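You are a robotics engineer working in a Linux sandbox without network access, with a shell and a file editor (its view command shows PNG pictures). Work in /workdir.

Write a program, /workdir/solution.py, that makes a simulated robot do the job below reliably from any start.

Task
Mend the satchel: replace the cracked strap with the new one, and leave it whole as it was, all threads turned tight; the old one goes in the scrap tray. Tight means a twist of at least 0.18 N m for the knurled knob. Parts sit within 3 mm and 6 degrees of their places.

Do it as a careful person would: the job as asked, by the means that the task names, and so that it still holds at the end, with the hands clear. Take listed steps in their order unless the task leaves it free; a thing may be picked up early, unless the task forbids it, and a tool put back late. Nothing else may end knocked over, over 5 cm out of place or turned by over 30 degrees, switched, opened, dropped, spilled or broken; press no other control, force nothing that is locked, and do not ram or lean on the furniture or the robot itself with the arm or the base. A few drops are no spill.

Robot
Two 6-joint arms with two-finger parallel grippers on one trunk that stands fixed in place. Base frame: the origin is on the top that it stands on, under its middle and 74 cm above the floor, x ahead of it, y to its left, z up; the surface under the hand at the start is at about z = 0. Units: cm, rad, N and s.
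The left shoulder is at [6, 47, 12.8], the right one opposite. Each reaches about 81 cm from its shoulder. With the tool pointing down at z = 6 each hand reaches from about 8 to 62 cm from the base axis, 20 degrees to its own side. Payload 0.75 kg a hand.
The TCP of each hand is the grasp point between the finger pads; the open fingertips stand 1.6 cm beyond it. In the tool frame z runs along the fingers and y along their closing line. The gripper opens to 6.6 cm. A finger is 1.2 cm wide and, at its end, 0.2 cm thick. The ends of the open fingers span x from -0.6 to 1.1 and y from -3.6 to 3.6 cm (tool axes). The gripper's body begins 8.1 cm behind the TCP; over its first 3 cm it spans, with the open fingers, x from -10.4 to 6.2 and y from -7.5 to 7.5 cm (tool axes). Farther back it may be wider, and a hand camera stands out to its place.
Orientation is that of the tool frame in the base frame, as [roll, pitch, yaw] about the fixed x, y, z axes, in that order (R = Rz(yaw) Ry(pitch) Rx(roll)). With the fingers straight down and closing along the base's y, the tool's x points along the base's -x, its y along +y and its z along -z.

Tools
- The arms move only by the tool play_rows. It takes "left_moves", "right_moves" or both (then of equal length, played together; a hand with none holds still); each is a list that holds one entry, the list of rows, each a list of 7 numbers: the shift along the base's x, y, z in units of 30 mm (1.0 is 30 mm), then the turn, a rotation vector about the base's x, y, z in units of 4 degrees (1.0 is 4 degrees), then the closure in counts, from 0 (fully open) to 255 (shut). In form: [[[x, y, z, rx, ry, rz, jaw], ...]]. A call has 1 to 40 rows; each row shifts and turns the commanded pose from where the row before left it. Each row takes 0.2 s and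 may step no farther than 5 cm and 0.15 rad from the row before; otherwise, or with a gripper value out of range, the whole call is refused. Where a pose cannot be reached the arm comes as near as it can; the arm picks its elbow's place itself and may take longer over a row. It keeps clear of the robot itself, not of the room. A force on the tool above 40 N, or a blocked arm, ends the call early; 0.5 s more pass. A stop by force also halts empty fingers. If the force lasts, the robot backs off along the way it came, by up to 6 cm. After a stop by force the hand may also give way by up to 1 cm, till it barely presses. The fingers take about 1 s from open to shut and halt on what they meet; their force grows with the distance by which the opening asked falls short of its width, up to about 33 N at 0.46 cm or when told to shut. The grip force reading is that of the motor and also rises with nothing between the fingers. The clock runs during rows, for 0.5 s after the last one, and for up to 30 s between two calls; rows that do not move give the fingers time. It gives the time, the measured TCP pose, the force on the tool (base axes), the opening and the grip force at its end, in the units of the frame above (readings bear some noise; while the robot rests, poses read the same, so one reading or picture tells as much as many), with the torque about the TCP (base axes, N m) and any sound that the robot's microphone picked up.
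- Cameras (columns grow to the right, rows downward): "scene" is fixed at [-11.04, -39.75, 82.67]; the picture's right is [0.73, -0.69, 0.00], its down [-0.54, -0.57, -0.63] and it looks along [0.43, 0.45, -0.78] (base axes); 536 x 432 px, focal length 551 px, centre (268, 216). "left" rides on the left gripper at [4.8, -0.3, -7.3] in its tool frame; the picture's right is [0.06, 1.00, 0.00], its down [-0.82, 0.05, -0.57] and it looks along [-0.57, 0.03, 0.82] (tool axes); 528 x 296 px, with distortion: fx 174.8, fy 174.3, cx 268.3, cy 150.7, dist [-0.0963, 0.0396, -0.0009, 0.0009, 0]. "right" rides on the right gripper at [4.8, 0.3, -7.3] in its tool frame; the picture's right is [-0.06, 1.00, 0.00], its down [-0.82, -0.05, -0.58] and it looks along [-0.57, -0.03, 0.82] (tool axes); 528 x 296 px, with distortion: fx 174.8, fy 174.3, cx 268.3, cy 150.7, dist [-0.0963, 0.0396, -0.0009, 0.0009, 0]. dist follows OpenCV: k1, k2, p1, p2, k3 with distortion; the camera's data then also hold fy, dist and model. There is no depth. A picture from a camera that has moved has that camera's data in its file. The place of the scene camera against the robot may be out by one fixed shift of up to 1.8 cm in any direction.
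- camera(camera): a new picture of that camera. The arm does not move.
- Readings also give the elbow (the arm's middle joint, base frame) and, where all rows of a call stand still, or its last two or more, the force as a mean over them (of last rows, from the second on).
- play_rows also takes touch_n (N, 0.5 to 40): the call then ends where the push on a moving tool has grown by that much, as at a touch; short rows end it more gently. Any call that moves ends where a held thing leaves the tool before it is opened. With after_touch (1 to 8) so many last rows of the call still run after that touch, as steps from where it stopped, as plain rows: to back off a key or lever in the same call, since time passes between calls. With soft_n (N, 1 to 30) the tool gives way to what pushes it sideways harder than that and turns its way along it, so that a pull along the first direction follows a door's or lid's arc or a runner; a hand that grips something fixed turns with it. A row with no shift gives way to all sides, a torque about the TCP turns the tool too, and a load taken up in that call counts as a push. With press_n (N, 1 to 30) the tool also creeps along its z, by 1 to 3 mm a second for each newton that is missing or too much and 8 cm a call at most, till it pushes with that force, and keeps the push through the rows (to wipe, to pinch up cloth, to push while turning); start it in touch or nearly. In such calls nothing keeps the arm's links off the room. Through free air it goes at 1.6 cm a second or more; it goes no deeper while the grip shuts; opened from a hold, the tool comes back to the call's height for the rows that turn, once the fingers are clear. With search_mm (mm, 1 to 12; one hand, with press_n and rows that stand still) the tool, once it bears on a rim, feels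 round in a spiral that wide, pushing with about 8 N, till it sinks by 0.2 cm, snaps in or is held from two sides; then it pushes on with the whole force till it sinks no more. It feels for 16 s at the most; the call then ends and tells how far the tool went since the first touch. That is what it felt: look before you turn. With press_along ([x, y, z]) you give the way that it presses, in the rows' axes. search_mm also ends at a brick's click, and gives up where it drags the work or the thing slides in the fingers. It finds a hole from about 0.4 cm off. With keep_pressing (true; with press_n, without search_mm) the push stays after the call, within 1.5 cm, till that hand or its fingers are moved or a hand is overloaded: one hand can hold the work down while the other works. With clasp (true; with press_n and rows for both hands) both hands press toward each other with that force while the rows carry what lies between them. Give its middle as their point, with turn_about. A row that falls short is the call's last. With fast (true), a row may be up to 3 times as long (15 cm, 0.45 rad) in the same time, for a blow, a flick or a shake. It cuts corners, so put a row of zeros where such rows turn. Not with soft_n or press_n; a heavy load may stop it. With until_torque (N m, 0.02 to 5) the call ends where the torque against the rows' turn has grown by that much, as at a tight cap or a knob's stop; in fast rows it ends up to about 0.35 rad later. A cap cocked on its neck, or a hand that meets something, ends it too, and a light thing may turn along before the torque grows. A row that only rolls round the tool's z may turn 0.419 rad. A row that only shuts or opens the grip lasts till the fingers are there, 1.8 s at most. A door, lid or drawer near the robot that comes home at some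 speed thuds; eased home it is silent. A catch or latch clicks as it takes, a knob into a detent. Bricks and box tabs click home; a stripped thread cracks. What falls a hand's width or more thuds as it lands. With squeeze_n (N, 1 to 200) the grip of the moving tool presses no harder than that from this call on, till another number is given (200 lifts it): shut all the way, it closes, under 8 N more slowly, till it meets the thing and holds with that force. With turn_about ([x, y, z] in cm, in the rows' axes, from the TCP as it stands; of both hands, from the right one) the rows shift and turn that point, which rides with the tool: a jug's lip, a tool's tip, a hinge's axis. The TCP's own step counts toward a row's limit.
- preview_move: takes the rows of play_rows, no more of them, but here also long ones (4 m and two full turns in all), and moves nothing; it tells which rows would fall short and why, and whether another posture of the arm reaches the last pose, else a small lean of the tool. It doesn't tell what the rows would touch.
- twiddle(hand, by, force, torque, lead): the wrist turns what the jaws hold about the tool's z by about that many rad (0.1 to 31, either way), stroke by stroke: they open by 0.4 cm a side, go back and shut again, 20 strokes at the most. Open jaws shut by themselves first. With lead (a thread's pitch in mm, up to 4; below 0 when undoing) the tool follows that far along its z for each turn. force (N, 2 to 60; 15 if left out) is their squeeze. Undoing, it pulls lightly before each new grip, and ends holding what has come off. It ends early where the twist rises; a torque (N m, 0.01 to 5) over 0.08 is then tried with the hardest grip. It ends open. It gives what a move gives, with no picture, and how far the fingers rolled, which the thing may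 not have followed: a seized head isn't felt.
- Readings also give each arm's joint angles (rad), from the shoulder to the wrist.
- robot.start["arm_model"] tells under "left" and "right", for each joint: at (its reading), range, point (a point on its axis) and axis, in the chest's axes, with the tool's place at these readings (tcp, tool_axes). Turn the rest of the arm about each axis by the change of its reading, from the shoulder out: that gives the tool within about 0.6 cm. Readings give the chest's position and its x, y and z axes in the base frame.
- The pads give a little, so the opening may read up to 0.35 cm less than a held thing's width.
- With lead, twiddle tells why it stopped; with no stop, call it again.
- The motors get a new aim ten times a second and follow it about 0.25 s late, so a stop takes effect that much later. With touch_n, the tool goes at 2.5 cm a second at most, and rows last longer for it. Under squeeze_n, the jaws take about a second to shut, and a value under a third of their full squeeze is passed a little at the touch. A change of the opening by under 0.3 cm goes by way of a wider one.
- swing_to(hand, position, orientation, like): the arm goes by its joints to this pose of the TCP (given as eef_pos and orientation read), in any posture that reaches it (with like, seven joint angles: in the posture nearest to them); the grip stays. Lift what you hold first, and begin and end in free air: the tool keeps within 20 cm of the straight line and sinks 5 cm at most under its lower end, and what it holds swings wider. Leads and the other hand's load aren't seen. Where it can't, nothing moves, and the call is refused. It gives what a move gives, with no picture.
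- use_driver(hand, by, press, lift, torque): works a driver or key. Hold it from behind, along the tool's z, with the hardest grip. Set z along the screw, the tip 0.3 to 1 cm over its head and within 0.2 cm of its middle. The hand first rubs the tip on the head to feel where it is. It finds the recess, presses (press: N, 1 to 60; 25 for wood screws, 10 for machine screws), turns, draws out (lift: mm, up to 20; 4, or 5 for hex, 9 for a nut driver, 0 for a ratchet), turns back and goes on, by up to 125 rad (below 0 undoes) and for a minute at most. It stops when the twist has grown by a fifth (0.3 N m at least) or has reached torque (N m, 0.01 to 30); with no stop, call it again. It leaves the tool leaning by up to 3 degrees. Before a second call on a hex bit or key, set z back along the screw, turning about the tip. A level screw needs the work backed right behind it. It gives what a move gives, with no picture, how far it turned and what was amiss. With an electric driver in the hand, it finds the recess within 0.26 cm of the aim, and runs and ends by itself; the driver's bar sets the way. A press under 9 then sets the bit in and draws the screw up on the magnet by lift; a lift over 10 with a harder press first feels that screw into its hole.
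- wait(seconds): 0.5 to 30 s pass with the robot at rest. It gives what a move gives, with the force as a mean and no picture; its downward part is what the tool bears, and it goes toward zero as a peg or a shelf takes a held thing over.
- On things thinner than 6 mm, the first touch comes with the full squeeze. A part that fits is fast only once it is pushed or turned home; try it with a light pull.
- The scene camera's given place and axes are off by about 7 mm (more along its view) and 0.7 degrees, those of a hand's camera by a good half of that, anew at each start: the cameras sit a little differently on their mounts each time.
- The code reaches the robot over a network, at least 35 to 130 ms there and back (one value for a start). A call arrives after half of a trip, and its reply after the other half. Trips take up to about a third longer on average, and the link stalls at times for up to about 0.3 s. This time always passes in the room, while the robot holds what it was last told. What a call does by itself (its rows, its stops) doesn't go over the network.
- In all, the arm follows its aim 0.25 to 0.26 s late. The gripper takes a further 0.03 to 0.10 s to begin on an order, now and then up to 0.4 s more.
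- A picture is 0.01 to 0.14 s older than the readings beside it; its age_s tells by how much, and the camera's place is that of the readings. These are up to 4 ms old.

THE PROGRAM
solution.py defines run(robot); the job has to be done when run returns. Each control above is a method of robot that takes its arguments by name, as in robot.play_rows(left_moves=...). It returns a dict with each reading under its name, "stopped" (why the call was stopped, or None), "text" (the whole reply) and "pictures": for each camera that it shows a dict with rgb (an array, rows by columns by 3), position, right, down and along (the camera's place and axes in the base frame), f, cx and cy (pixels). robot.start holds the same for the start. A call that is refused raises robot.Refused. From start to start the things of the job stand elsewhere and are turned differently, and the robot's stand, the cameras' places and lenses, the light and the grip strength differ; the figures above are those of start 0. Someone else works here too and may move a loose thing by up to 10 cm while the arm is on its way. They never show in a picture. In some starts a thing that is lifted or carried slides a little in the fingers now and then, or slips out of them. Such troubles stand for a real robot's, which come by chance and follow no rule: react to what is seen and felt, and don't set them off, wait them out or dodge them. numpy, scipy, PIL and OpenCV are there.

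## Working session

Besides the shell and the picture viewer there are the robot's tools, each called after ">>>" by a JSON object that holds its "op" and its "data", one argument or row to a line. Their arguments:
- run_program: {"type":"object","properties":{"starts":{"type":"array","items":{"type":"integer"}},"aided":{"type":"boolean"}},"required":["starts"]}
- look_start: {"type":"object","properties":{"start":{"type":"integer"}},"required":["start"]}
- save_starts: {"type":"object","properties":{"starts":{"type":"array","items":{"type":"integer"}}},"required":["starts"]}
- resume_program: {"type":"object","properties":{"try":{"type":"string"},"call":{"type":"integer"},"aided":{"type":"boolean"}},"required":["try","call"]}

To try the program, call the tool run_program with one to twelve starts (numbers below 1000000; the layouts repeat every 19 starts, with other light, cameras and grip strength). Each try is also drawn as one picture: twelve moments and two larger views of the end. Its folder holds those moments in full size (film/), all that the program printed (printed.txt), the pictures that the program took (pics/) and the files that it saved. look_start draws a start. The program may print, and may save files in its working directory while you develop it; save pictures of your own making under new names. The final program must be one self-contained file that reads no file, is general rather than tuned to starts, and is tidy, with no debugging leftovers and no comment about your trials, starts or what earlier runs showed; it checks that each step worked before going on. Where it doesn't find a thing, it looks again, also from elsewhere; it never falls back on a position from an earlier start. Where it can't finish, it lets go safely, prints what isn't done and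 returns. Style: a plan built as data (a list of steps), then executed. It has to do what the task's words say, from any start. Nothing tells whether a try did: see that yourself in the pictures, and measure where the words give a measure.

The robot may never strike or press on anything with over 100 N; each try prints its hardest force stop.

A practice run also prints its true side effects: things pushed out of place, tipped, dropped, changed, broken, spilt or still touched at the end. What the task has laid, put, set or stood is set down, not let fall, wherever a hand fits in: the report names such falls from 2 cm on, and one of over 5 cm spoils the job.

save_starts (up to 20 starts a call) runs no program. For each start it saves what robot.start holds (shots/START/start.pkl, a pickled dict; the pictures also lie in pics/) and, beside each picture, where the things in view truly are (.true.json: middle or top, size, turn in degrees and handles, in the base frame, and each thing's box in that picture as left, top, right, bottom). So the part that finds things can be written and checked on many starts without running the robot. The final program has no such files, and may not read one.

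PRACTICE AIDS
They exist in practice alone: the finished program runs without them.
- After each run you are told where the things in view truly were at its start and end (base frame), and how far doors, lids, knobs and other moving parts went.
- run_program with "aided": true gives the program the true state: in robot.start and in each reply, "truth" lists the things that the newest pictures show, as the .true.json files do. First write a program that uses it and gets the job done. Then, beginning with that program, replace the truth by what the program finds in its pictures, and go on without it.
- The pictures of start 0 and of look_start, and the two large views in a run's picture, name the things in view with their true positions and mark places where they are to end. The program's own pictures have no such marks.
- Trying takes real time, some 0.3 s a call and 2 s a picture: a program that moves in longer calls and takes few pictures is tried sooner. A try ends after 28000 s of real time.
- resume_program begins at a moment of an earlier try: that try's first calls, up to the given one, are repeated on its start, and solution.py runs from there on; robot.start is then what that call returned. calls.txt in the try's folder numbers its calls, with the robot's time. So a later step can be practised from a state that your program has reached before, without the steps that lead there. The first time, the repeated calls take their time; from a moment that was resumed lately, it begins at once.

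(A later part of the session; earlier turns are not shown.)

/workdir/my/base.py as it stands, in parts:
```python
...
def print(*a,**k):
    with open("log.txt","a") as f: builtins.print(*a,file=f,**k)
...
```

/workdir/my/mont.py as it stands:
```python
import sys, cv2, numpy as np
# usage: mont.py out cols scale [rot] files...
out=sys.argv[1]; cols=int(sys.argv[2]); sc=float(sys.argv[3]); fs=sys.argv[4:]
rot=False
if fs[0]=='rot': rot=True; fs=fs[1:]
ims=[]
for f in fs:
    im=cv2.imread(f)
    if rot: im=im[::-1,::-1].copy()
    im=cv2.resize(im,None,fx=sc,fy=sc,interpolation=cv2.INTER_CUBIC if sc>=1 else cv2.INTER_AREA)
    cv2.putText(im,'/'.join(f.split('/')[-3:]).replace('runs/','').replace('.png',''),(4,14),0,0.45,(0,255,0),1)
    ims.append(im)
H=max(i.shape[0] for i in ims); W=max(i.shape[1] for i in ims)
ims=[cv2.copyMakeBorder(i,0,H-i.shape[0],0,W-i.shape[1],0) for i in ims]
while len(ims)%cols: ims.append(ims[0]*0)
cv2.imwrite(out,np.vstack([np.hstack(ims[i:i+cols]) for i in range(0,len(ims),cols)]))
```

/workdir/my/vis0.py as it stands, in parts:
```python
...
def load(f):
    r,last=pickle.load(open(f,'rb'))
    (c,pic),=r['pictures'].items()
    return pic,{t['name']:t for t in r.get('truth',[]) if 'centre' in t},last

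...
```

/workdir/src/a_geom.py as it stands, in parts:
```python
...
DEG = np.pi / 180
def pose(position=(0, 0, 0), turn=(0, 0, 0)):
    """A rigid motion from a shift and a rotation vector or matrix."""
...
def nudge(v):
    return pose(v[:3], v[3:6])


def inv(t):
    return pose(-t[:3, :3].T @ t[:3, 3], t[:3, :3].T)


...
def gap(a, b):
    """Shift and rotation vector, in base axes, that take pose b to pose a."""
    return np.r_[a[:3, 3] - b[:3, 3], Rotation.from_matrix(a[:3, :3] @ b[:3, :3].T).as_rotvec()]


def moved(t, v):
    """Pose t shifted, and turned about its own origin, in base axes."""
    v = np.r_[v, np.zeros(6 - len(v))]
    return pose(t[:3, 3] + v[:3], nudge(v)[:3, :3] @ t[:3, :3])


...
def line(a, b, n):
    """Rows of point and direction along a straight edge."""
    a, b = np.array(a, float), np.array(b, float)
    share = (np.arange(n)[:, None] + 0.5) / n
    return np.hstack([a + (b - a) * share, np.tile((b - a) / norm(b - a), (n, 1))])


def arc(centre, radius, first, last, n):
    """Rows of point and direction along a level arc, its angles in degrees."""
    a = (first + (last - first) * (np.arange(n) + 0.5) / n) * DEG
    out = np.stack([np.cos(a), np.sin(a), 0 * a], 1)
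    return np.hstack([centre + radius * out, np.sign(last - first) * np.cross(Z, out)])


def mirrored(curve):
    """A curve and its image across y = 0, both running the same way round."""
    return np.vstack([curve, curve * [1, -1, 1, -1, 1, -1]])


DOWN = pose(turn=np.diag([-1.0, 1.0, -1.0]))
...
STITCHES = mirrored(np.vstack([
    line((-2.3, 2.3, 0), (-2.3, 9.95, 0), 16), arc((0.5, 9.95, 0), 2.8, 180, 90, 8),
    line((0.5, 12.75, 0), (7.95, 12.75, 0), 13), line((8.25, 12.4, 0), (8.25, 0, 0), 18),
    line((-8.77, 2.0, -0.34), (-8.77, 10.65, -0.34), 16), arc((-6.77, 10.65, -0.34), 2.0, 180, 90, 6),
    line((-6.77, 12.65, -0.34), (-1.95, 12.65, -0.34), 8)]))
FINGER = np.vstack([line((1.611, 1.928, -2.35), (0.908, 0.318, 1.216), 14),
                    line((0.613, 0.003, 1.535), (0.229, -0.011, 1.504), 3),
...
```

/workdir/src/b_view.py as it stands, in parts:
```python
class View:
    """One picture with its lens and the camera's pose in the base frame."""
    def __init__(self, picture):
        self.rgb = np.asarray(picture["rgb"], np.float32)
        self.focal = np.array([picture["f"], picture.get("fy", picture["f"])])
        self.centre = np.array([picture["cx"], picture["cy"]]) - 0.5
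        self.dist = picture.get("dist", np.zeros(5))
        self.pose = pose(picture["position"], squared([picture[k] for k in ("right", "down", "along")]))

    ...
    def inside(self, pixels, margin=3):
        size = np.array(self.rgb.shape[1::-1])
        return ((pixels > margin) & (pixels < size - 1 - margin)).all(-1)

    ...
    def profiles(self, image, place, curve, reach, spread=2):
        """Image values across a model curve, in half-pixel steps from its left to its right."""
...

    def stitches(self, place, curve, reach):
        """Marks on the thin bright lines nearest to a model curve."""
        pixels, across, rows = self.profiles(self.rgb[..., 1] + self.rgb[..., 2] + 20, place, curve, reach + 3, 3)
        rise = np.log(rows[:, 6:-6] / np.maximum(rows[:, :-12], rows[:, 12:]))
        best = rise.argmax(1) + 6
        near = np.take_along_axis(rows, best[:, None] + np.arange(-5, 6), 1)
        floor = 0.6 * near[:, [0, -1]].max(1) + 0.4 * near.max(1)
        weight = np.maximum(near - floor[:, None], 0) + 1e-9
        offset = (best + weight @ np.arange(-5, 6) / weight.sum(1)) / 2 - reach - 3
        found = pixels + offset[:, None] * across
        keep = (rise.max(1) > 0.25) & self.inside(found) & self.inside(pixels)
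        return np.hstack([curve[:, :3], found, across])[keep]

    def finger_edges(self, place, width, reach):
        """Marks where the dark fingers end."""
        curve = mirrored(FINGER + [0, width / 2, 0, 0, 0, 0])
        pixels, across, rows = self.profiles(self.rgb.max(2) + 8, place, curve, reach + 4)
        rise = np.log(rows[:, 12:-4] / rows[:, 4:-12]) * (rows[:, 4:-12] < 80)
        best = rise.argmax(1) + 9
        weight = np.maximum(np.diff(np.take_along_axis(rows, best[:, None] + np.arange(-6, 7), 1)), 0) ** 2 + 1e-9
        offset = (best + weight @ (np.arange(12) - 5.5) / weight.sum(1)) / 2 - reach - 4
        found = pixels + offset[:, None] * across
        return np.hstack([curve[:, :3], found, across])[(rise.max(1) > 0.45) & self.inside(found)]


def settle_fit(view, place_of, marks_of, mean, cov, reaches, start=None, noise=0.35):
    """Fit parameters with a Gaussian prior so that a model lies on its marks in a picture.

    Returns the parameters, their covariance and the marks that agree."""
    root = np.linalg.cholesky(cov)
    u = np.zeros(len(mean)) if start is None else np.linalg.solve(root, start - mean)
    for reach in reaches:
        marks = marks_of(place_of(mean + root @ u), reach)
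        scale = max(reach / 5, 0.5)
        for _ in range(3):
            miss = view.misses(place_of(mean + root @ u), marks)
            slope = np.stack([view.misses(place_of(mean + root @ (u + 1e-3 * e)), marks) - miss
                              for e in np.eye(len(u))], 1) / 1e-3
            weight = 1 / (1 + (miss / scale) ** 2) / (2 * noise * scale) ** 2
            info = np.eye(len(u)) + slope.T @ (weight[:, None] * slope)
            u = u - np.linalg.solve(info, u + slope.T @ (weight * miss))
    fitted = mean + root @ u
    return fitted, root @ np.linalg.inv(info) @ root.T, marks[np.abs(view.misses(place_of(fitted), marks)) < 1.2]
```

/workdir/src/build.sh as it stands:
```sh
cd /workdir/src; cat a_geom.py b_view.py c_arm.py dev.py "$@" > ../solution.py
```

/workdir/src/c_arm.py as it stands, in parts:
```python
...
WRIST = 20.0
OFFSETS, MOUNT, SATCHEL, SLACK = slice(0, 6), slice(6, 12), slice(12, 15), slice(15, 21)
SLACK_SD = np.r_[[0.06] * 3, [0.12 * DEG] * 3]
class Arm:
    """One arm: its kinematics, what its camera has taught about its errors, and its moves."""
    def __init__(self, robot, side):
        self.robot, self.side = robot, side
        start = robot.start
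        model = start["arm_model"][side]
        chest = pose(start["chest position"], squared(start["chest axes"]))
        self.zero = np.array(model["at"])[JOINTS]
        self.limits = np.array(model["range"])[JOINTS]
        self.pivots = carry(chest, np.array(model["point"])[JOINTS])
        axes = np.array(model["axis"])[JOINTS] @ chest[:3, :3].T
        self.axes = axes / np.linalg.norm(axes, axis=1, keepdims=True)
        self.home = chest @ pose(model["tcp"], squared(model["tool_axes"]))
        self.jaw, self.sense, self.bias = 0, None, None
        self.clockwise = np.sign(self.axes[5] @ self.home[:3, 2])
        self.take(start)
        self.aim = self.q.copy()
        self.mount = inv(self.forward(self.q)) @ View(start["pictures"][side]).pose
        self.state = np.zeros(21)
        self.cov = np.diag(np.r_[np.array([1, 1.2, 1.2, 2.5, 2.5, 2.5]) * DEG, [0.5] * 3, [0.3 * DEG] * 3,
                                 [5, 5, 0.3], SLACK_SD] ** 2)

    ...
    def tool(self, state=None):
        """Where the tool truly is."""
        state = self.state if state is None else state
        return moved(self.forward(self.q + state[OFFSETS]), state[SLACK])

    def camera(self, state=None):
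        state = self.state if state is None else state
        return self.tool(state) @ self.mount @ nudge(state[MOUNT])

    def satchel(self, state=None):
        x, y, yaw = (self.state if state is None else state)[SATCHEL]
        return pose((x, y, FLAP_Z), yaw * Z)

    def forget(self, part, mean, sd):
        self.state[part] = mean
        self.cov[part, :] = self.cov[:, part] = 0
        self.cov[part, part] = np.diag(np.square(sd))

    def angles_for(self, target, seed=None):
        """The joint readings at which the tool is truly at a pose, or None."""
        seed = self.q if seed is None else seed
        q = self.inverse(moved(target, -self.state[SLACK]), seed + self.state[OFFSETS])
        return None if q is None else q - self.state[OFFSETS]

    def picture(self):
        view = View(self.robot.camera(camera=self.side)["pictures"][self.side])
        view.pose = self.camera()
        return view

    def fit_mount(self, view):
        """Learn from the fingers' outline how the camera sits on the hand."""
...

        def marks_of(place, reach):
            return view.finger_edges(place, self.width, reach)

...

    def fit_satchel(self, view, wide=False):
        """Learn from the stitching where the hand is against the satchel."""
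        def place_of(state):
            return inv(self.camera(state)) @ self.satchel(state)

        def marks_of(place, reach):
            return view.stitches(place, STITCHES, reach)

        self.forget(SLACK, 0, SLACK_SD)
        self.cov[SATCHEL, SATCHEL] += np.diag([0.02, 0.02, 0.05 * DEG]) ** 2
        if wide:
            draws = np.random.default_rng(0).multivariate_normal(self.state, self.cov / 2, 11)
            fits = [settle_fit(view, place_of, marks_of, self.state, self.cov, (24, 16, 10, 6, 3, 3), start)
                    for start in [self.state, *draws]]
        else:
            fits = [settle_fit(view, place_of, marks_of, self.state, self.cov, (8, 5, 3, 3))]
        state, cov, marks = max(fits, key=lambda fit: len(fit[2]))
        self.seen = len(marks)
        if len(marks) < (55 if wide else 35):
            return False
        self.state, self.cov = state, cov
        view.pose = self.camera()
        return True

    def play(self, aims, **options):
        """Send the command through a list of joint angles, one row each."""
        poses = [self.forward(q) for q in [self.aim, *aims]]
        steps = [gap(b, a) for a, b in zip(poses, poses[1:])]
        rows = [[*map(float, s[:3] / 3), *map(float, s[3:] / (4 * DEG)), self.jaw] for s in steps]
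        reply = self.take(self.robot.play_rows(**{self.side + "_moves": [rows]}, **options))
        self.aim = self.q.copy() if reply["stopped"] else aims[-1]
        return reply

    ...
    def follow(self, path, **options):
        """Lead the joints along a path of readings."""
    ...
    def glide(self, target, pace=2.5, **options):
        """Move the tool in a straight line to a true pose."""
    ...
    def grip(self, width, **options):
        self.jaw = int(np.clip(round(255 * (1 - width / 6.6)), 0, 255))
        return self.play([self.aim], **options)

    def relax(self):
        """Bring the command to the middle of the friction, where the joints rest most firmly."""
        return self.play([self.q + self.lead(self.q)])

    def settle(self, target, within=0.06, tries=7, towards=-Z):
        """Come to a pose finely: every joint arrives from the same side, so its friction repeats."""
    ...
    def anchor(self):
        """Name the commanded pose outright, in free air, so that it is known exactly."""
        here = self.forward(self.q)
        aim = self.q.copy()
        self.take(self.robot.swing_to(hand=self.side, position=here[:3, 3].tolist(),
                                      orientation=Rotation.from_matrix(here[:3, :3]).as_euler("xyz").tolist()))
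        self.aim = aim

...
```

View /workdir/my/a.png

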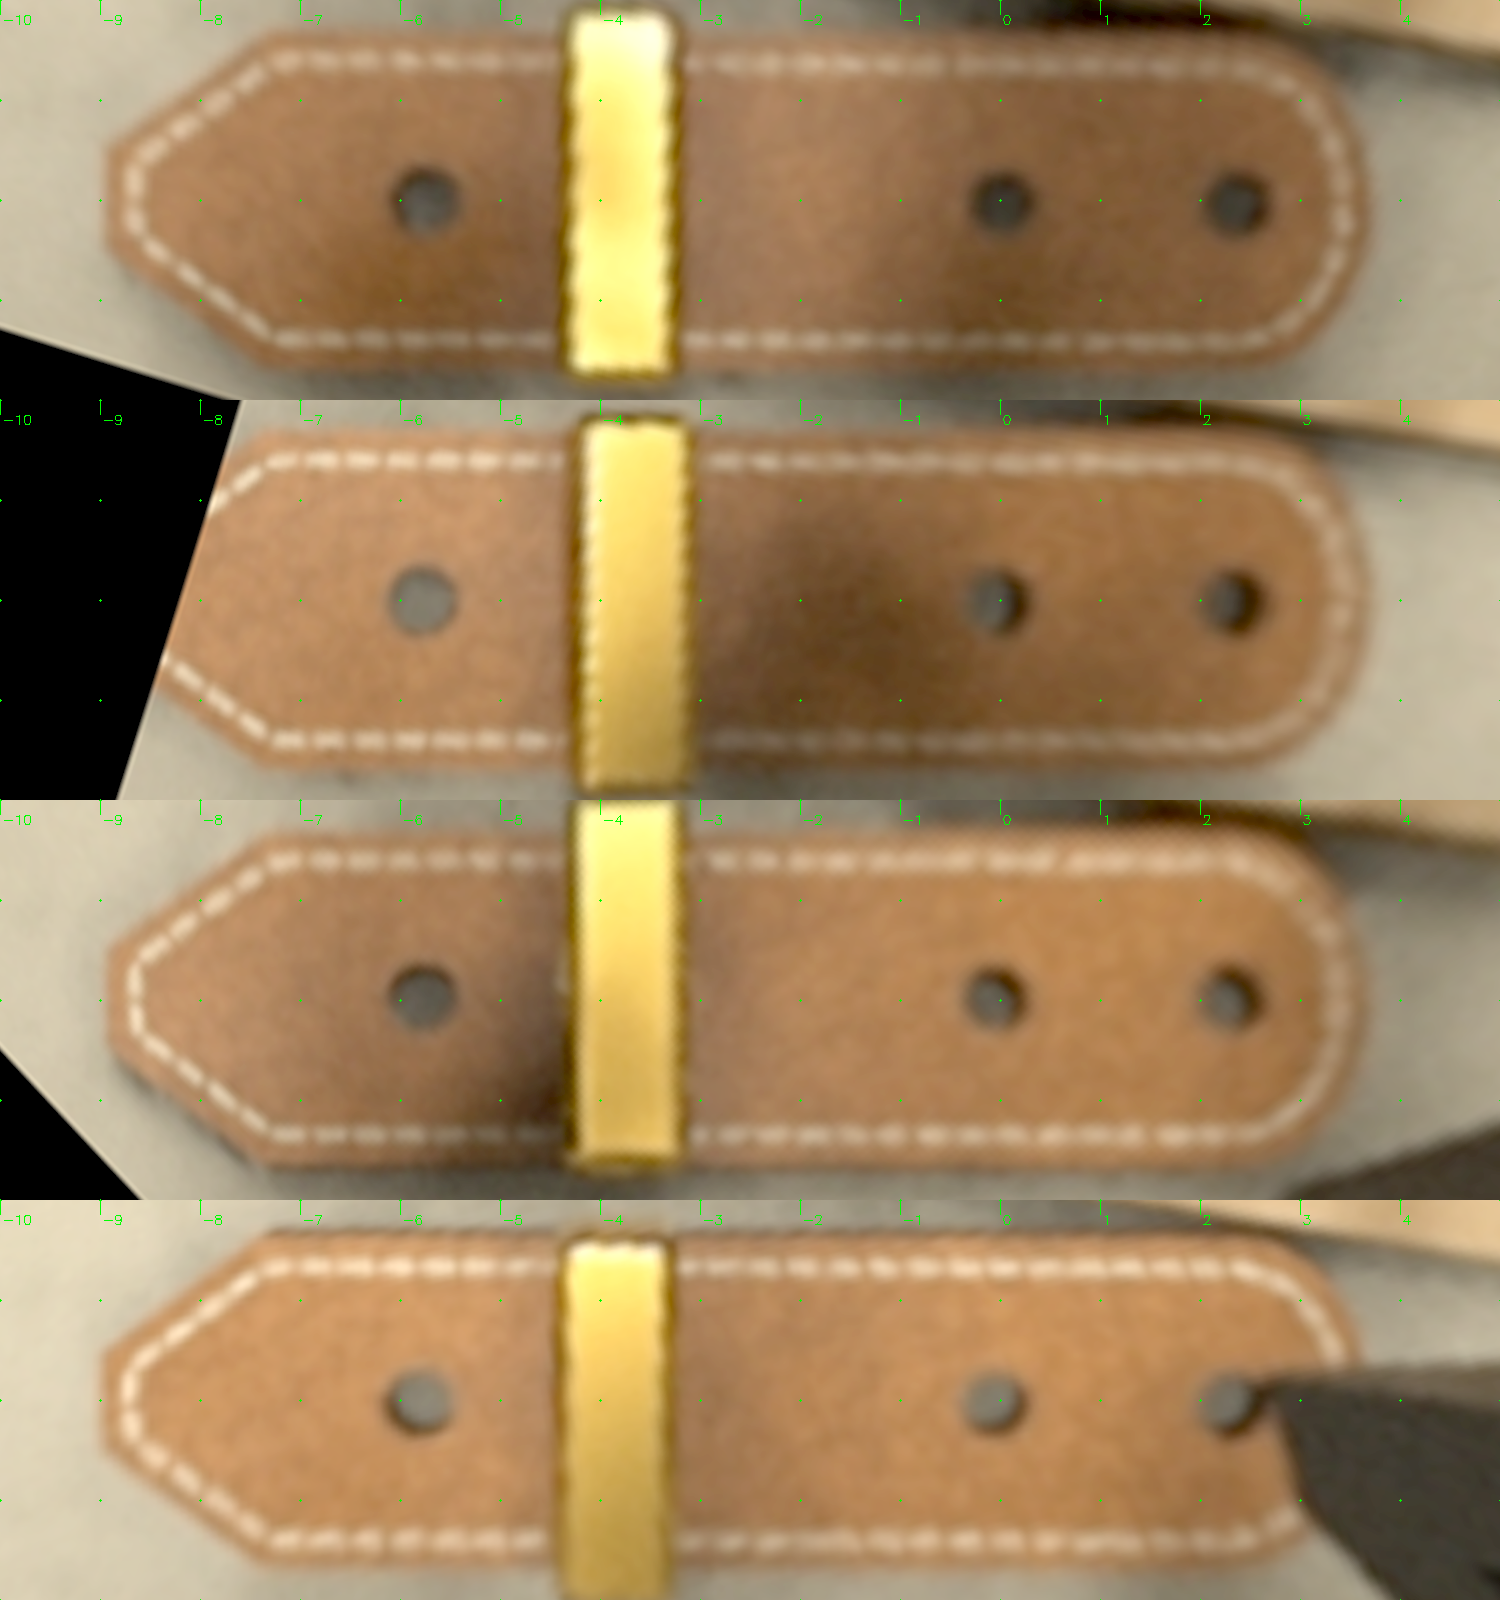

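```bash
cd /workdir/src; tail -3 ../runs/015_start14/calls.txt; grep -n "" ../runs/015_start14/calls.txt | sed -n 128,140p | cut -c1-150; python - <<'E'
s=open('a_geom.py').read()
s=s.replace('FINGER =','''STRAP_SEAM = mirrored(np.vstack([
    line((-8.75, 0, 0.4), (-8.75, 0.2, 0.4), 1), line((-8.62, 0.38, 0.4), (-7.35, 1.35, 0.4), 6),
    line((-7.1, 1.42, 0.4), (-4.8, 1.42, 0.4), 6), line((-2.6, 1.42, 0.4), (2.08, 1.42, 0.4), 10),
    arc((2.08, 0, 0.4), 1.42, 90, 0, 5)]))
STRAP_EDGE = mirrored(np.vstack([
    line((-9, 0.45, 0.4), (-7.35, 1.7, 0.4), 5), line((-7.2, 1.7, 0.4), (-4.7, 1.7, 0.4), 5),
    line((-3, 1.7, 0.4), (2.1, 1.7, 0.4), 10), arc((2.1, 0, 0.4), 1.7, 90, 0, 6)]))
FINGER =''')
open('a_geom.py','w').write(s)

s=open('b_view.py').read()
a=s.index('    def stitches('); b=s.index('    def finger_edges(')
s=s[:a]+'''    def stitches(self, place, curve, reach, flank=3, least=0.25):
        """Marks on the thin bright lines nearest to a model curve."""
        k = 2 * flank
        pixels, across, rows = self.profiles(self.pale, place, curve, reach + flank, 3)
        rise = np.log(rows[:, k:-k] / np.maximum(rows[:, :-2 * k], rows[:, 2 * k:]))
        best = rise.argmax(1) + k
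        steps = np.arange(1 - k, k)
        near = np.take_along_axis(rows, best[:, None] + steps, 1)
        floor = 0.6 * near[:, [0, -1]].max(1) + 0.4 * near.max(1)
        weight = np.maximum(near - floor[:, None], 0) + 1e-9
        offset = (best + weight @ steps / weight.sum(1)) / 2 - reach - flank
        found = pixels + offset[:, None] * across
        keep = (rise.max(1) > least) & self.inside(found) & self.inside(pixels)
        return np.hstack([curve[:, :3], found, across])[keep]

    def edges(self, image, place, curve, reach, least):
        """Marks where an image's values rise most steeply across a model curve."""
        pixels, across, rows = self.profiles(image, place, curve, reach + 2, 1)
        rise = rows[:, 6:-2] - rows[:, 2:-6]
        best = rise.argmax(1)
        near = np.take_along_axis(rows, best[:, None] + np.arange(9), 1)
        weight = np.maximum(np.diff(near), 0) ** 2 + 1e-12
        offset = (best + weight @ (np.arange(8) - 3.5) / weight.sum(1)) / 2 - reach
        found = pixels + offset[:, None] * across
        keep = (rise.max(1) > least) & self.inside(found) & self.inside(pixels)
        return np.hstack([curve[:, :3], found, across])[keep]

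'''+s[b:]
s=s.replace('''        self.focal =''','''        red, green, blue = np.moveaxis(self.rgb, -1, 0)
        self.pale = green + blue + 20
        self.warm = (red - blue) / (red + blue + 20)
        self.focal =''')
s+='''

def satchel_marks(view, place, reach):
    return view.stitches(place, STITCHES, reach)


def strap_marks(view, place, reach):
    if reach > 3:
        return view.edges(view.warm, place, STRAP_EDGE, reach, 0.06)
    return view.stitches(place, STRAP_SEAM, reach, 2, 0.06)
'''
open('b_view.py','w').write(s)

s=open('c_arm.py').read()
s=s.replace("OFFSETS, MOUNT, SATCHEL, SLACK = slice(0, 6), slice(6, 12), slice(12, 15), slice(15, 21)","OFFSETS, MOUNT, THING, SLACK = (slice(i, i + 6) for i in (0, 6, 12, 18))")
s=s.replace("self.state = np.zeros(21)","self.state, self.origin = np.zeros(24), np.eye(4)").replace("[5, 5, 0.3], SLACK_SD]","np.ones(6), SLACK_SD]")
a=s.index('    def satchel('); b=s.index('    def forget(')
s=s[:a]+'''    def place(self, state=None):
        """Where the watched thing is."""
        return moved(self.origin, (self.state if state is None else state)[THING])

    def watch(self, place, sd):
        self.origin = place
        self.forget(THING, 0, sd)
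        self.cov[OFFSETS, OFFSETS] += np.eye(6) * (0.1 * DEG) ** 2

'''+s[b:]
a=s.index('    def fit_satchel('); b=s.index('    def play(')
s=s[:a]+'''    def fit(self, view, marks_of, enough, wide=False):
        """Learn from a picture where the hand is against the watched thing."""
        def place_of(state):
            return inv(self.camera(state)) @ self.place(state)

        self.forget(SLACK, 0, SLACK_SD)
        self.cov[THING, THING] += np.diag([0.05, 0.05, 0, 0, 0, 0.1 * DEG]) ** 2
        if wide:
            draws = np.random.default_rng(0).multivariate_normal(self.state, self.cov / 2, 11)
            fits = [settle_fit(view, place_of, marks_of, self.state, self.cov, (24, 16, 10, 6, 3, 3), start)
                    for start in [self.state, *draws]]
        else:
            fits = [settle_fit(view, place_of, marks_of, self.state, self.cov, (8, 5, 3, 3))]
        state, cov, marks = max(fits, key=lambda fit: len(fit[2]))
        self.seen = len(marks)
        if len(marks) < enough:
            return False
        self.state, self.cov = state, cov
        view.pose = self.camera()
        return True

    def fit_held(self, view, marks_of, guess, sd):
        """The pose of a held thing in the tool's frame, and how many marks agree with it."""
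        to_camera = inv(self.mount @ nudge(self.state[MOUNT]))
        v, _, marks = settle_fit(view, lambda v: to_camera @ guess @ nudge(v), marks_of, np.zeros(6),
                                 np.diag(np.square(sd)), (12, 8, 5, 3, 3, 2))
        return guess @ nudge(v), len(marks)

'''+s[b:]
s=s.replace("def marks_of(place, reach):\n            return view.finger_edges","def marks_of(view, place, reach):\n            return view.finger_edges")
open('c_arm.py','w').write(s)
s=open('b_view.py').read()
s=s.replace("marks = marks_of(place_of(mean + root @ u), reach)","marks = marks_of(view, place_of(mean + root @ u), reach)")
open('b_view.py','w').write(s)
E
cat > dev.py <<'E'


import pickle, builtins
np.set_printoptions(suppress=True, precision=2, linewidth=170)
def log(*a):
    with open("log.txt", "a") as f: builtins.print(*a, file=f)
def e6(v): return np.r_[v[:3], v[3:] / DEG]
def p6(t): return e6(gap(t, np.eye(4)))
def truth(reply): return {t['name']: t for t in reply.get('truth', []) if 'centre' in t}
def tlog(reply,*names):
    for n,t in truth(reply).items():
        if any(k in n for k in names): log('    true',n,t['centre'],t['yaw'],t['tilt'],t['foot_top_z'])
FLAT=np.array([1,1,0.02,0.1*DEG,0.1*DEG,3*DEG])
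def snap(arm, name, wide=False, marks=satchel_marks, enough=35, show=('knob','new')):
    r = arm.robot.camera(camera=arm.side); view = View(r['pictures'][arm.side]); view.pose = arm.camera()
    ok = marks and arm.fit(view, marks, enough, wide)
    log('snap', name, ok, getattr(arm,'seen',0), 'tool in thing', e6(gap(inv(arm.place()) @ arm.tool(), DOWN)), 'thing',p6(arm.place()),'w', arm.width)
    tlog(r,*show); arm.truth=truth(r)
    pickle.dump(dict(pic=r['pictures'][arm.side], cam=arm.camera(), tool=arm.tool(), sat=arm.place(), truth=truth(r), width=arm.width, ok=ok), open(name + '.pkl', 'wb'))
    cv2.imwrite(name + '.png', r['pictures'][arm.side]['rgb'][..., ::-1])
    return view
def rl(a,tag):
    r=a.reply; h=a.side
    log('  ',tag,'t',r['time_s'],'tool',e6(gap(inv(a.place()) @ a.tool(), DOWN)),'lead',np.round((a.aim-a.q)*1e3),'F',r[h+'_contact_force'],'M',r[h+'_wrist_torque'],'w',a.width,r[h+'_grip_force'],r['stopped'] or '', {k:v for k,v in r.items() if 'sound' in k or 'heard' in k or 'mic' in k} or '')
def at(a,u,v,z,yaw=0): return a.place() @ pose((u, v, z), yaw*DEG*Z) @ DOWN
def lift(a,h):
    q=a.angles_for(moved(a.tool(),Z*h)); a.follow([a.q+(q-a.q)*k for k in (0.3,0.7,1,1)])
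def revive(robot):
    """Make a resumed start look like a real one."""
    log('start keys',list(robot.start))
    if 'arm_model' not in robot.start or len(robot.start.get('pictures',{}))<3:
        old=pickle.load(open(f'/workdir/shots/{START}/start.pkl','rb'))
        r=dict(robot.wait(seconds=0.5)); r['pictures']={}; T={}
        for c in ('left','right','scene'):
            p=robot.camera(camera=c); r['pictures'].update(p['pictures']); T.update(truth(p))
        r['truth']=list(T.values()); r['arm_model']=old['arm_model']
        robot.start=r
E
cat > x7.py <<'E'
START=14
def run(robot):
    revive(robot)
    a=Arm(robot,'right'); T=truth(robot.start); k=T['leather satchel']
    a.anchor(); a.glide(pose((32,-26,22))@DOWN); log('mount', a.fit_mount(a.picture()), e6(a.state[MOUNT]))
    sat=pose((*k['centre'][:2],6),(k['yaw']+90)*DEG*Z)@pose((-3,0,0)); a.watch(sat,FLAT)
    a.glide(moved(at(a,-2,0,13),[0,-3,0])); snap(a,'b0',True); a.glide(at(a,-2,0,7)); snap(a,'b1'); sat=a.place()
    t=T['new strap']; a.watch(pose((*t['centre'][:2],t['foot_top_z'][0]),(t['yaw']+90)*DEG*Z)@pose((2.6,0,0)),[1.5,1.5,0.5,6*DEG,6*DEG,5*DEG])
    a.glide(moved(at(a,-2,0,13),[0,0,0])); a.glide(at(a,-2,0,8)); snap(a,'n0',True,strap_marks,25)
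    a.glide(at(a,-3.55,0,4)); snap(a,'n1',False,strap_marks,25); a.grip(5.2)
    a.glide(at(a,-3.55,0,2.3)); a.settle(at(a,-3.55,0,1.8)); a.relax(); snap(a,'n2',False,strap_marks,25)
    a.grip(0,squeeze_n=25); rl(a,'grip'); held=inv(a.tool())@a.place(); sd=np.r_[0.3,0.1,0.3,2*DEG,4*DEG,2*DEG]
    def measure(name,held,**k):
        v=snap(a,name,**k); held,n=a.fit_held(v,strap_marks,held,sd); log('held',n,e6(gap(inv(held),DOWN))); return held
    held=measure('n3',held,marks=None)
    lift(a,1); a.glide(moved(a.tool(),Z*8.5)); held=measure('n4',held,marks=None)
    a.watch(sat,FLAT*0.5)
    def over(z,du=0,dv=0): return a.place()@pose((du,dv,z))@inv(held)
    def where(): log('      strap in satchel',p6(inv(a.place())@a.tool()@held))
    a.glide(over(3)); held=measure('i0',held,wide=True); where()
    a.glide(over(1.6)); held=measure('i1',held); where()
    for i,(du,dv) in enumerate([(0,0),(0.1,0),(-0.1,0),(0,0.1),(0,-0.1),(0.2,0),(0,0.2),(0,0)]):
        log('TRY',du,dv)
        a.settle(over(1.2,du,dv),within=0.04); rl(a,f'settled {a.tries}'); where()
        for z in (0.7,0.2,-0.15):
            a.glide(over(z,du,dv)); rl(a,f'down {z}'); where()
        held=measure(f'j{i}',held); where()
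        if i==7: break
        lift(a,0.8); lift(a,0.8); held=measure(f'k{i}',held); where()
    a.relax(); a.grip(5.2); measure('m0',held); a.glide(at(a,-3.55,0,4)); measure('m1',inv(a.tool())@a.place()); where()
E
sh build.sh x7.py
```

```text
159 255.9 s play_rows
160 256.0 s camera
161 257.6 s play_rows
128:128 207.4 s play_rows
129:129 207.5 s camera
130:130 216.2 s play_rows
131:131 216.2 s camera
132:132 218.9 s play_rows
133:133 219.0 s camera
134:134 225.7 s play_rows
135:135 226.5 s play_rows
136:136 231.3 s play_rows
137:137 231.4 s camera
138:138 233.0 s play_rows
139:139 233.8 s play_rows
140:140 233.9 s camera
```

>>> {"op": "resume_program", "data": {
  "try": "015_start14",
  "call": 132,
  "aided": true
}}

```text
start 14: the program ran to its end; ended at 360 s after 111 calls; force stops 0; side effects: none; picture: runs/016_start14/film.png
truly, at the start (base frame, cm): leather satchel middle [24.2, -0.8, 3.6], turned -75.0 degrees; new strap middle [36.5, -32.4, 0.6], turned -76.0 degrees; knurled knob middle [21.3, -1.6, 7.2], turned -75.0 degrees; cracked strap middle [18.8, -2.3, 6.6], turned -75.0 degrees; scrap tray top [43.4, 27.5, 0.4], turned -75.0 degrees; scrap tray middle [43.4, 27.5, 1.3], turned -75.0 degrees; strap rest middle [38.2, -25.5, 0.9], turned -85.0 degrees; leaflet middle [60.7, -5.4, 13.3], turned -84.0 degrees
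truly, at the end (base frame, cm): leather satchel middle [23.9, -1.7, 3.6], turned -74.0 degrees; new strap middle [18.5, -3.2, 6.6], turned -74.0 degrees; knurled knob middle [25.8, -8.5, 6.8], turned -110.0 degrees; cracked strap middle [44.0, 27.4, 1.0], turned -75.0 degrees; scrap tray top [43.5, 27.1, 0.4], turned -74.0 degrees; scrap tray middle [43.5, 27.1, 1.3], turned -74.0 degrees; strap rest middle [38.2, -25.4, 0.9], turned -86.0 degrees; leaflet middle [60.7, -5.4, 13.3], turned -84.0 degrees
```

```bash
cd /workdir; grep -v "true knurled" runs/016_start14/log.txt | cut -c1-190; python my/mont.py my/a.png 3 1.15 runs/016_start14/{n0,n2,n4,i1,j0,m1}.png
```

```text
start keys ['stopped', 'text', 'time_s', 'left_eef_pos', 'left_orientation', 'left_contact_force', 'left_wrist_torque', 'left_grip_width', 'left_grip_force', 'left_joint angles', 'left_elbow
mount True [-0.22  0.32  0.22 -0.07 -0.17 -0.43]
snap b0 True 112 tool in thing [-2.81 -3.75 12.88 -1.23  2.26 -0.78] thing [20.44 -2.49  6.    0.   -0.01 15.87] w 6.6
    true new strap [36.5, -32.4, 0.6] -76.0 0 [0.0, 1.2]
snap b1 True 87 tool in thing [-2.07 -0.21  6.9  -0.2   0.28 -0.03] thing [20.43 -2.47  6.    0.   -0.   16.21] w 6.6
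    true new strap [36.5, -32.4, 0.6] -76.0 0 [0.0, 1.2]
snap n0 True 42 tool in thing [-1.09 -0.45  8.12  2.68  1.48 -0.24] thing [ 38.35 -31.81  -0.03  -2.45  -1.93  14.23] w 6.6
    true new strap [36.5, -32.4, 0.6] -76.0 0 [0.0, 1.2]
snap n1 True 50 tool in thing [-3.52  0.19  3.98 -2.04 -0.25 -0.03] thing [ 38.32 -31.79  -0.05  -0.28  -1.34  14.11] w 6.6
    true new strap [36.5, -32.4, 0.6] -76.0 0 [0.0, 1.2]
snap n2 True 50 tool in thing [-3.54 -0.01  1.78 -0.25 -0.32 -0.08] thing [ 38.39 -31.76  -0.02   0.07  -1.03  14.09] w 5.2
    true new strap [36.5, -32.4, 0.6] -76.0 0 [0.0, 1.2]
   grip t 254.8 tool [-3.46  0.01  1.77 -0.14 -0.48 -0.19] lead [  1. -13.  -9.  -2.   2.  -0.] F [-0.1, 0.1, -1.0] M [0.02, -0.08, -0.01] w 3.6 22.7  
snap n3 None 50 tool in thing [-3.46  0.01  1.77 -0.14 -0.48 -0.19] thing [ 38.39 -31.76  -0.02   0.07  -1.03  14.09] w 3.6
    true new strap [36.5, -32.4, 0.6] -76.0 0 [0.0, 1.2]
held 52 [-3.43  0.04  1.78 -1.07 -0.85 -0.16]
snap n4 None 50 tool in thing [-3.56 -0.09 11.25 -0.32 -0.39 -0.02] thing [ 38.39 -31.76  -0.02   0.07  -1.03  14.09] w 3.6
    true new strap [36.2, -32.6, 10.1] -76.0 0 [9.5, 10.7]
held 50 [-3.44  0.03  1.78 -0.84 -0.93 -0.16]
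snap i0 True 93 tool in thing [-3.76 -0.09  4.74 -1.08 -1.14  0.21] thing [20.48 -2.35  6.   -0.    0.   16.09] w 3.6
    true new strap [18.3, -3.4, 9.6] -74.0 1 [8.9, 10.3]
held 51 [-3.45  0.03  1.78 -0.64 -0.8  -0.2 ]
      strap in satchel [-0.3  -0.11  2.98 -0.44 -0.33  0.41]
snap i1 True 87 tool in thing [-3.53 -0.    3.38 -0.99 -0.81 -0.18] thing [20.47 -2.34  6.   -0.    0.   16.09] w 3.6
    true new strap [18.4, -3.3, 8.2] -74.0 1 [7.5, 9.0]
held 54 [-3.43  0.01  1.78  0.03 -0.76 -0.21]
      strap in satchel [-0.1  -0.04  1.6  -1.02 -0.05  0.02]
TRY 0 0
   settled 2 t 269.2 tool [-3.46 -0.    2.99  0.07 -0.8  -0.19] lead [ 4. -4. -6.  1.  1.  4.] F [0.1, 0.0, 1.2] M [-0.02, -0.03, 0.04] w 3.6 22.3  
      strap in satchel [-0.03 -0.01  1.22  0.05 -0.04  0.02]
   down 0.7 t 270.4 tool [-3.51 -0.02  2.47  0.11 -0.81 -0.19] lead [-3. -4. -6.  0.  2. -1.] F [-0.2, 0.8, 0.8] M [-0.02, -0.02, 0.05] w 3.6 22.8  
      strap in satchel [-0.08 -0.02  0.7   0.08 -0.05  0.02]
   down 0.2 t 271.6 tool [-3.51 -0.04  1.97  0.07 -0.72 -0.21] lead [-4. -4. -6. -1.  0. -2.] F [0.0, 0.2, 1.1] M [-0.06, 0.0, 0.0] w 3.6 22.6  
      strap in satchel [-0.08 -0.05  0.19  0.05  0.04 -0.01]
   down -0.15 t 272.8 tool [-3.47  0.04  1.81  0.17 -0.81 -0.21] lead [-2. -3. -3. -2. -4. -1.] F [0.5, -0.2, 2.2] M [-0.01, -0.12, -0.01] w 3.6 23.6  
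      strap in satchel [-0.04  0.03  0.04  0.14 -0.05  0.  ]
snap j0 True 63 tool in thing [-3.45  0.04  1.82  0.15 -0.74 -0.2 ] thing [20.45 -2.35  6.   -0.    0.   16.05] w 3.6
    true new strap [18.5, -3.2, 6.7] -74.0 1 [5.9, 7.4]
held 54 [-3.43  0.    1.78  0.33 -0.74 -0.22]
      strap in satchel [-0.02  0.04  0.04 -0.18 -0.    0.02]
snap k0 True 84 tool in thing [-3.59 -0.17  3.1   0.03 -0.72 -0.23] thing [20.45 -2.36  6.   -0.   -0.   16.  ] w 3.6
    true new strap [18.4, -3.4, 7.9] -74.0 1 [7.2, 8.7]
held 54 [-3.43 -0.01  1.78  0.58 -0.72 -0.23]
      strap in satchel [-0.16 -0.19  1.32 -0.56  0.   -0.  ]
TRY 0.1 0
   settled 1 t 278.0 tool [-3.3  -0.02  2.97  0.7  -0.95 -0.23] lead [ 4. -3. -8.  4.  5.  3.] F [-0.2, 0.6, 1.1] M [-0.02, 0.0, 0.06] w 3.6 22.5  
      strap in satchel [ 0.14 -0.01  1.2   0.12 -0.23 -0.  ]
   down 0.7 t 279.2 tool [-3.39 -0.03  2.47  0.71 -0.85 -0.24] lead [-2. -4. -7.  3.  3. -5.] F [0.9, 0.4, 0.2] M [-0.04, 0.0, 0.01] w 3.6 22.2  
      strap in satchel [ 0.04 -0.02  0.7   0.13 -0.13 -0.01]
   down 0.2 t 280.4 tool [-3.39  0.04  2.03  0.65 -0.72 -0.25] lead [-4. -6. -1.  0. -2. -5.] F [-0.5, 1.4, 1.2] M [-0.04, -0.03, -0.02] w 3.6 22.8  
      strap in satchel [ 0.04  0.04  0.25  0.07  0.   -0.02]
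   down -0.15 t 281.6 tool [-3.39  0.03  1.78  0.71 -0.74 -0.26] lead [-4. -4. -1. -2. -4. -5.] F [-1.1, 0.3, 4.5] M [-0.08, -0.23, -0.05] w 3.6 22.5  
      strap in satchel [ 0.04  0.03  0.01  0.12 -0.01 -0.03]
snap j1 True 60 tool in thing [-3.39  0.01  1.79  0.71 -0.76 -0.31] thing [20.45 -2.36  6.   -0.   -0.   16.01] w 3.6
    true new strap [18.6, -3.2, 6.6] -74.0 1 [5.9, 7.3]
held 54 [-3.43  0.    1.77  0.21 -0.49 -0.22]
      strap in satchel [ 0.05  0.01  0.04  0.5  -0.27 -0.09]
snap k1 True 85 tool in thing [-3.52 -0.11  3.23  0.51 -0.6  -0.34] thing [20.45 -2.37  6.   -0.   -0.   15.97] w 3.6
    true new strap [18.5, -3.4, 8.1] -74.0 1 [7.4, 8.8]
held 54 [-3.44  0.02  1.77 -0.2  -0.48 -0.2 ]
      strap in satchel [-0.07 -0.12  1.47  0.71 -0.11 -0.14]
TRY -0.1 0
   settled 3 t 290.7 tool [-3.57 -0.02  2.95 -0.21 -0.43  0.04] lead [ 5. -6. -4. -0.  1.  7.] F [0.3, 0.2, 0.6] M [-0.05, 0.0, 0.05] w 3.6 22.5  
      strap in satchel [-0.13 -0.03  1.18 -0.01  0.05  0.25]
   down 0.7 t 291.9 tool [-3.53  0.01  2.52 -0.05 -0.51 -0.26] lead [ 1. -5. -3. -2. -0.  5.] F [0.7, 0.8, 0.0] M [-0.06, 0.0, 0.04] w 3.6 22.5  
      strap in satchel [-0.09 -0.01  0.76  0.15 -0.02 -0.05]
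   down 0.2 t 293.1 tool [-3.51  0.04  1.99 -0.11 -0.52 -0.29] lead [ 2. -7. -0. -1. -1. -0.] F [0.3, 0.0, 1.3] M [-0.05, 0.03, 0.05] w 3.6 22.4  
      strap in satchel [-0.06  0.02  0.22  0.09 -0.04 -0.09]
   down -0.15 t 294.3 tool [-3.49  0.09  1.73  0.03 -0.65 -0.28] lead [ 1. -6.  1.  0. -0. -4.] F [0.0, 0.9, 4.2] M [-0.03, -0.16, -0.04] w 3.6 22.9  
      strap in satchel [-0.04  0.08 -0.02  0.23 -0.17 -0.08]
snap j2 True 63 tool in thing [-3.49  0.07  1.74 -0.01 -0.64 -0.35] thing [20.44 -2.37  6.   -0.   -0.   15.99] w 3.6
    true new strap [18.5, -3.2, 6.6] -74.0 0 [5.9, 7.2]
held 54 [-3.41  0.01  1.78 -0.04  0.12 -0.19]
      strap in satchel [-0.05  0.05  0.01  0.03 -0.76 -0.15]
snap k2 True 84 tool in thing [-3.51  0.02  3.02 -0.19 -0.6  -0.36] thing [20.45 -2.38  6.   -0.   -0.   15.97] w 3.6
    true new strap [18.5, -3.2, 7.9] -74.0 0 [7.2, 8.5]
held 54 [-3.42  0.01  1.77  0.11  0.1  -0.21]
      strap in satchel [-0.07 -0.    1.29 -0.31 -0.7  -0.16]
TRY 0 0.1
   settled 3 t 303.4 tool [-3.38  0.11  2.97  0.11  0.04 -0.11] lead [ 4. -8.  1.  2. -2.  6.] F [0.6, 0.3, 1.8] M [-0.03, -0.03, 0.05] w 3.6 23.1  
      strap in satchel [ 0.04  0.11  1.2   0.   -0.06  0.1 ]
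   down 0.7 t 304.6 tool [-3.38  0.08  2.54  0.03  0.11 -0.13] lead [ 1. -7.  2.  2. -6.  6.] F [0.2, 0.5, 1.5] M [-0.06, 0.0, 0.0] w 3.6 22.5  
      strap in satchel [ 0.04  0.08  0.77 -0.08  0.01  0.08]
   down 0.2 t 305.7 tool [-3.39  0.08  2.02  0.01  0.12 -0.14] lead [ 2. -7.  1.  1. -6.  6.] F [-0.2, 0.9, 0.9] M [-0.06, 0.0, -0.03] w 3.6 22.6  
      strap in satchel [ 0.02  0.07  0.25 -0.1   0.02  0.07]
   down -0.15 t 307.0 tool [-3.38  0.08  1.77  0.11  0.1  -0.15] lead [ 2. -5.  1.  1. -6.  5.] F [-0.5, -1.0, 5.2] M [-0.04, -0.18, 0.04] w 3.6 22.3  
      strap in satchel [ 0.03  0.08 -0.   -0.01  0.01  0.05]
snap j3 True 62 tool in thing [-3.39  0.06  1.79  0.12  0.12 -0.17] thing [20.46 -2.37  6.   -0.   -0.   15.98] w 3.6
    true new strap [18.5, -3.1, 6.6] -74.0 1 [5.9, 7.3]
held 54 [-3.41  0.01  1.77 -0.07  0.39 -0.18]
      strap in satchel [ 0.03  0.05  0.03  0.19 -0.27  0.01]
snap k3 True 84 tool in thing [-3.44  0.05  3.2  -0.07  0.28 -0.21] thing [20.47 -2.38  6.   -0.   -0.   15.97] w 3.6
    true new strap [18.5, -3.2, 8.1] -74.0 1 [7.4, 8.8]
held 54 [-3.41  0.01  1.77 -0.23  0.38 -0.17]
      strap in satchel [-0.02  0.04  1.44  0.17 -0.1  -0.04]
TRY 0 -0.1
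   settled 3 t 316.3 tool [-3.43 -0.12  2.91 -0.34  0.31 -0.12] lead [ 3. -9. -1.  3. -0.  5.] F [0.7, 1.2, 1.3] M [0.0, -0.01, 0.06] w 3.6 22.4  
      strap in satchel [-0.01 -0.14  1.15 -0.11 -0.07  0.06]
   down 0.7 t 317.5 tool [-3.43 -0.05  2.49 -0.35  0.34 -0.03] lead [-3. -9.  2.  4. -5. -1.] F [-0.6, 0.3, 0.8] M [-0.06, 0.01, -0.01] w 3.6 22.8  
      strap in satchel [-0.01 -0.06  0.72 -0.11 -0.04  0.14]
   down 0.2 t 318.7 tool [-3.41 -0.03  2.02 -0.35  0.35 -0.05] lead [-5. -9.  4.  3. -6.  2.] F [0.3, 0.7, 1.1] M [-0.05, -0.02, 0.0] w 3.6 22.5  
      strap in satchel [ 0.   -0.05  0.25 -0.12 -0.02  0.13]
   down -0.15 t 319.9 tool [-3.39 -0.    1.74 -0.27  0.36 -0.15] lead [-4. -9.  6.  2. -8.  0.] F [-0.2, -0.2, 4.4] M [-0.01, -0.2, -0.04] w 3.6 22.4  
      strap in satchel [ 0.02 -0.01 -0.03 -0.04 -0.02  0.03]
snap j4 True 67 tool in thing [-3.37 -0.    1.72 -0.26  0.34 -0.15] thing [20.46 -2.38  6.   -0.   -0.   15.98] w 3.6
    true new strap [18.6, -3.2, 6.6] -74.0 0 [5.9, 7.2]
held 54 [-3.39  0.    1.76  0.29  1.09 -0.13]
      strap in satchel [ 0.05 -0.02 -0.   -0.55 -0.75 -0.02]
snap k4 True 80 tool in thing [-3.42 -0.02  3.03 -0.41  0.46 -0.17] thing [20.46 -2.38  6.   -0.   -0.   16.  ] w 3.6
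    true new strap [18.5, -3.2, 7.9] -74.0 0 [7.2, 8.5]
held 54 [-3.41  0.    1.76  0.22  1.05 -0.13]
      strap in satchel [ 0.01 -0.04  1.3  -0.63 -0.59 -0.03]
TRY 0.2 0
   settled 1 t 325.0 tool [-3.23 -0.02  2.93  0.07  0.99 -0.26] lead [  3. -10.  -0.   4.  -1.   1.] F [0.4, 1.6, 1.7] M [0.0, -0.01, 0.07] w 3.6 22.1  
      strap in satchel [ 0.18 -0.04  1.17 -0.15 -0.06 -0.13]
   down 0.7 t 326.2 tool [-3.15  0.13  2.89  0.56  0.86 -0.33] lead [-3. -3.  7.  2. -7. -9.] F [-0.6, -1.2, 7.1] M [-0.07, -0.22, -0.1] w 3.6 22.4  
      strap in satchel [ 0.26  0.12  1.14  0.34 -0.2  -0.2 ]
   down 0.2 t 327.4 tool [-3.18  0.16  2.57  0.67  0.88 -0.27] lead [ -1.  -0.   9.  -1. -11.  -8.] F [-0.8, -0.7, 9.8] M [-0.07, -0.14, -0.06] w 3.6 23.0  
      strap in satchel [ 0.24  0.17  0.81  0.45 -0.17 -0.14]
   down -0.15 t 328.6 tool [-3.19  0.17  2.56  0.79  0.84 -0.09] lead [ -2.   5.  13.  -3. -18.  -5.] F [-1.5, -2.9, 14.2] M [-0.22, 0.03, -0.09] w 3.6 22.5  
      strap in satchel [ 0.23  0.19  0.81  0.57 -0.22  0.04]
snap j5 True 79 tool in thing [-3.18  0.15  2.56  0.73  0.79 -0.08] thing [20.45 -2.38  6.   -0.   -0.   16.01] w 3.6
    true new strap [18.7, -3.0, 7.6] -74.0 5 [6.4, 8.7]
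held 54 [-3.29  0.02  1.69 -0.33  6.88 -0.04]
      strap in satchel [ 0.27  0.15  1.23  1.06 -6.09 -0.09]
snap k5 True 95 tool in thing [-3.2   0.22  3.92  0.74  0.96 -0.05] thing [20.45 -2.38  6.   -0.   -0.   15.99] w 3.6
    true new strap [18.7, -3.0, 8.9] -74.0 5 [7.8, 10.1]
held 54 [-3.28  0.03  1.69 -0.85  7.04 -0.07]
      strap in satchel [ 0.23  0.22  2.58  1.59 -6.08 -0.04]
TRY 0 0.2
   settled 4 t 339.6 tool [-3.34  0.23  2.88 -0.87  7.03 -0.1 ] lead [  3. -10.   1.   3.  -2.  -8.] F [0.3, 0.2, -0.4] M [-0.03, -0.01, -0.01] w 3.6 22.9  
      strap in satchel [-0.06  0.19  1.19 -0.02 -0.01 -0.03]
   down 0.7 t 340.9 tool [-3.25  0.36  2.8  -0.46  6.8  -0.11] lead [-4. -2.  4.  0. -5. -7.] F [0.1, -1.1, 6.6] M [-0.04, -0.16, -0.04] w 3.6 22.5  
      strap in satchel [ 0.03  0.33  1.12  0.39 -0.24 -0.06]
   down 0.2 t 342.1 tool [-3.27  0.41  2.44 -0.38  6.79 -0.13] lead [-4. -1.  7. -1. -8. -8.] F [-0.8, -1.3, 11.4] M [-0.14, -0.1, -0.02] w 3.6 22.9  
      strap in satchel [ 0.02  0.39  0.76  0.46 -0.25 -0.08]
   down -0.15 t 343.3 tool [-3.26  0.43  2.45 -0.3   6.78 -0.13] lead [ -5.   4.  13.  -2. -16.  -9.] F [-0.9, -2.9, 15.4] M [-0.19, 0.02, -0.03] w 3.6 22.3  
      strap in satchel [ 0.03  0.41  0.77  0.55 -0.26 -0.1 ]
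snap j6 True 97 tool in thing [-3.27  0.41  2.47 -0.32  6.7  -0.08] thing [20.44 -2.38  6.   -0.   -0.   15.84] w 3.6
    true new strap [18.5, -2.8, 7.5] -74.0 5 [6.4, 8.7]
held 54 [-3.2   0.06  1.61 -1.74 12.65 -0.  ]
      strap in satchel [ 0.07  0.38  1.2   1.41 -5.95 -0.14]
snap k6 True 99 tool in thing [-3.23  0.48  3.75 -0.82  6.99  0.08] thing [20.45 -2.39  6.   -0.   -0.   15.85] w 3.6
    true new strap [18.5, -2.8, 8.8] -74.0 5 [7.7, 10.0]
held 54 [-3.2   0.08  1.6  -2.47 12.7  -0.07]
      strap in satchel [ 0.11  0.45  2.48  1.66 -5.71  0.1 ]
TRY 0 0
   settled 3 t 352.3 tool [-3.23  0.1   2.73 -2.5  12.72 -0.  ] lead [  3. -11.   1.   2.   1.  -7.] F [0.5, 0.6, 1.7] M [-0.03, -0.04, -0.04] w 3.6 22.5  
      strap in satchel [-0.04  0.02  1.14 -0.02  0.03  0.07]
   down 0.7 t 353.5 tool [-3.18  0.15  2.26 -2.4  12.62 -0.1 ] lead [-3. -9.  0.  0. -0. -5.] F [1.2, 0.1, 1.3] M [-0.02, -0.01, -0.03] w 3.6 22.6  
      strap in satchel [ 0.02  0.07  0.67  0.06 -0.08 -0.03]
   down 0.2 t 354.7 tool [-3.21  0.16  1.77 -2.48 12.72 -0.21] lead [ -3. -10.   2.   0.  -3.  -8.] F [0.0, -1.0, 1.2] M [-0.07, 0.02, 0.01] w 3.6 22.6  
      strap in satchel [-0.01  0.07  0.17 -0.03  0.02 -0.14]
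   down -0.15 t 355.9 tool [-3.2   0.16  1.7  -2.48 12.71 -0.12] lead [ -3. -12.   7.  -0. -11.  -8.] F [-1.1, -1.1, 5.5] M [0.01, -0.19, -0.03] w 3.6 22.7  
      strap in satchel [-0.01  0.08  0.11 -0.02  0.01 -0.04]
snap j7 True 72 tool in thing [-3.18  0.13  1.72 -2.44 12.72 -0.11] thing [20.45 -2.39  6.   -0.    0.   15.96] w 3.6
    true new strap [18.6, -3.1, 6.7] -74.0 3 [5.9, 7.5]
held 54 [-3.2   0.09  1.6  -2.9  12.71 -0.13]
      strap in satchel [ 0.02  0.05  0.12  0.46  0.01 -0.04]
snap m0 True 79 tool in thing [-3.15  0.12  1.72 -2.51 12.63 -0.07] thing [20.45 -2.39  6.   -0.   -0.   15.87] w 5.2
    true new strap [18.5, -3.2, 6.6] -74.0 0 [6.0, 7.2]
held 54 [-3.11  0.18  1.75 -5.   13.58 -0.38]
snap m1 True 94 tool in thing [-3.62  0.08  3.93 -0.02  0.05 -0.14] thing [20.46 -2.38  6.   -0.    0.   15.88] w 5.2
    true new strap [18.5, -3.2, 6.6] -74.0 0 [6.0, 7.2]
held 54 [-3.56  0.09  4.03 -0.23  1.24 -0.13]
      strap in satchel [ -0.15   0.06   3.07   2.86 -12.66  -0.02]
```

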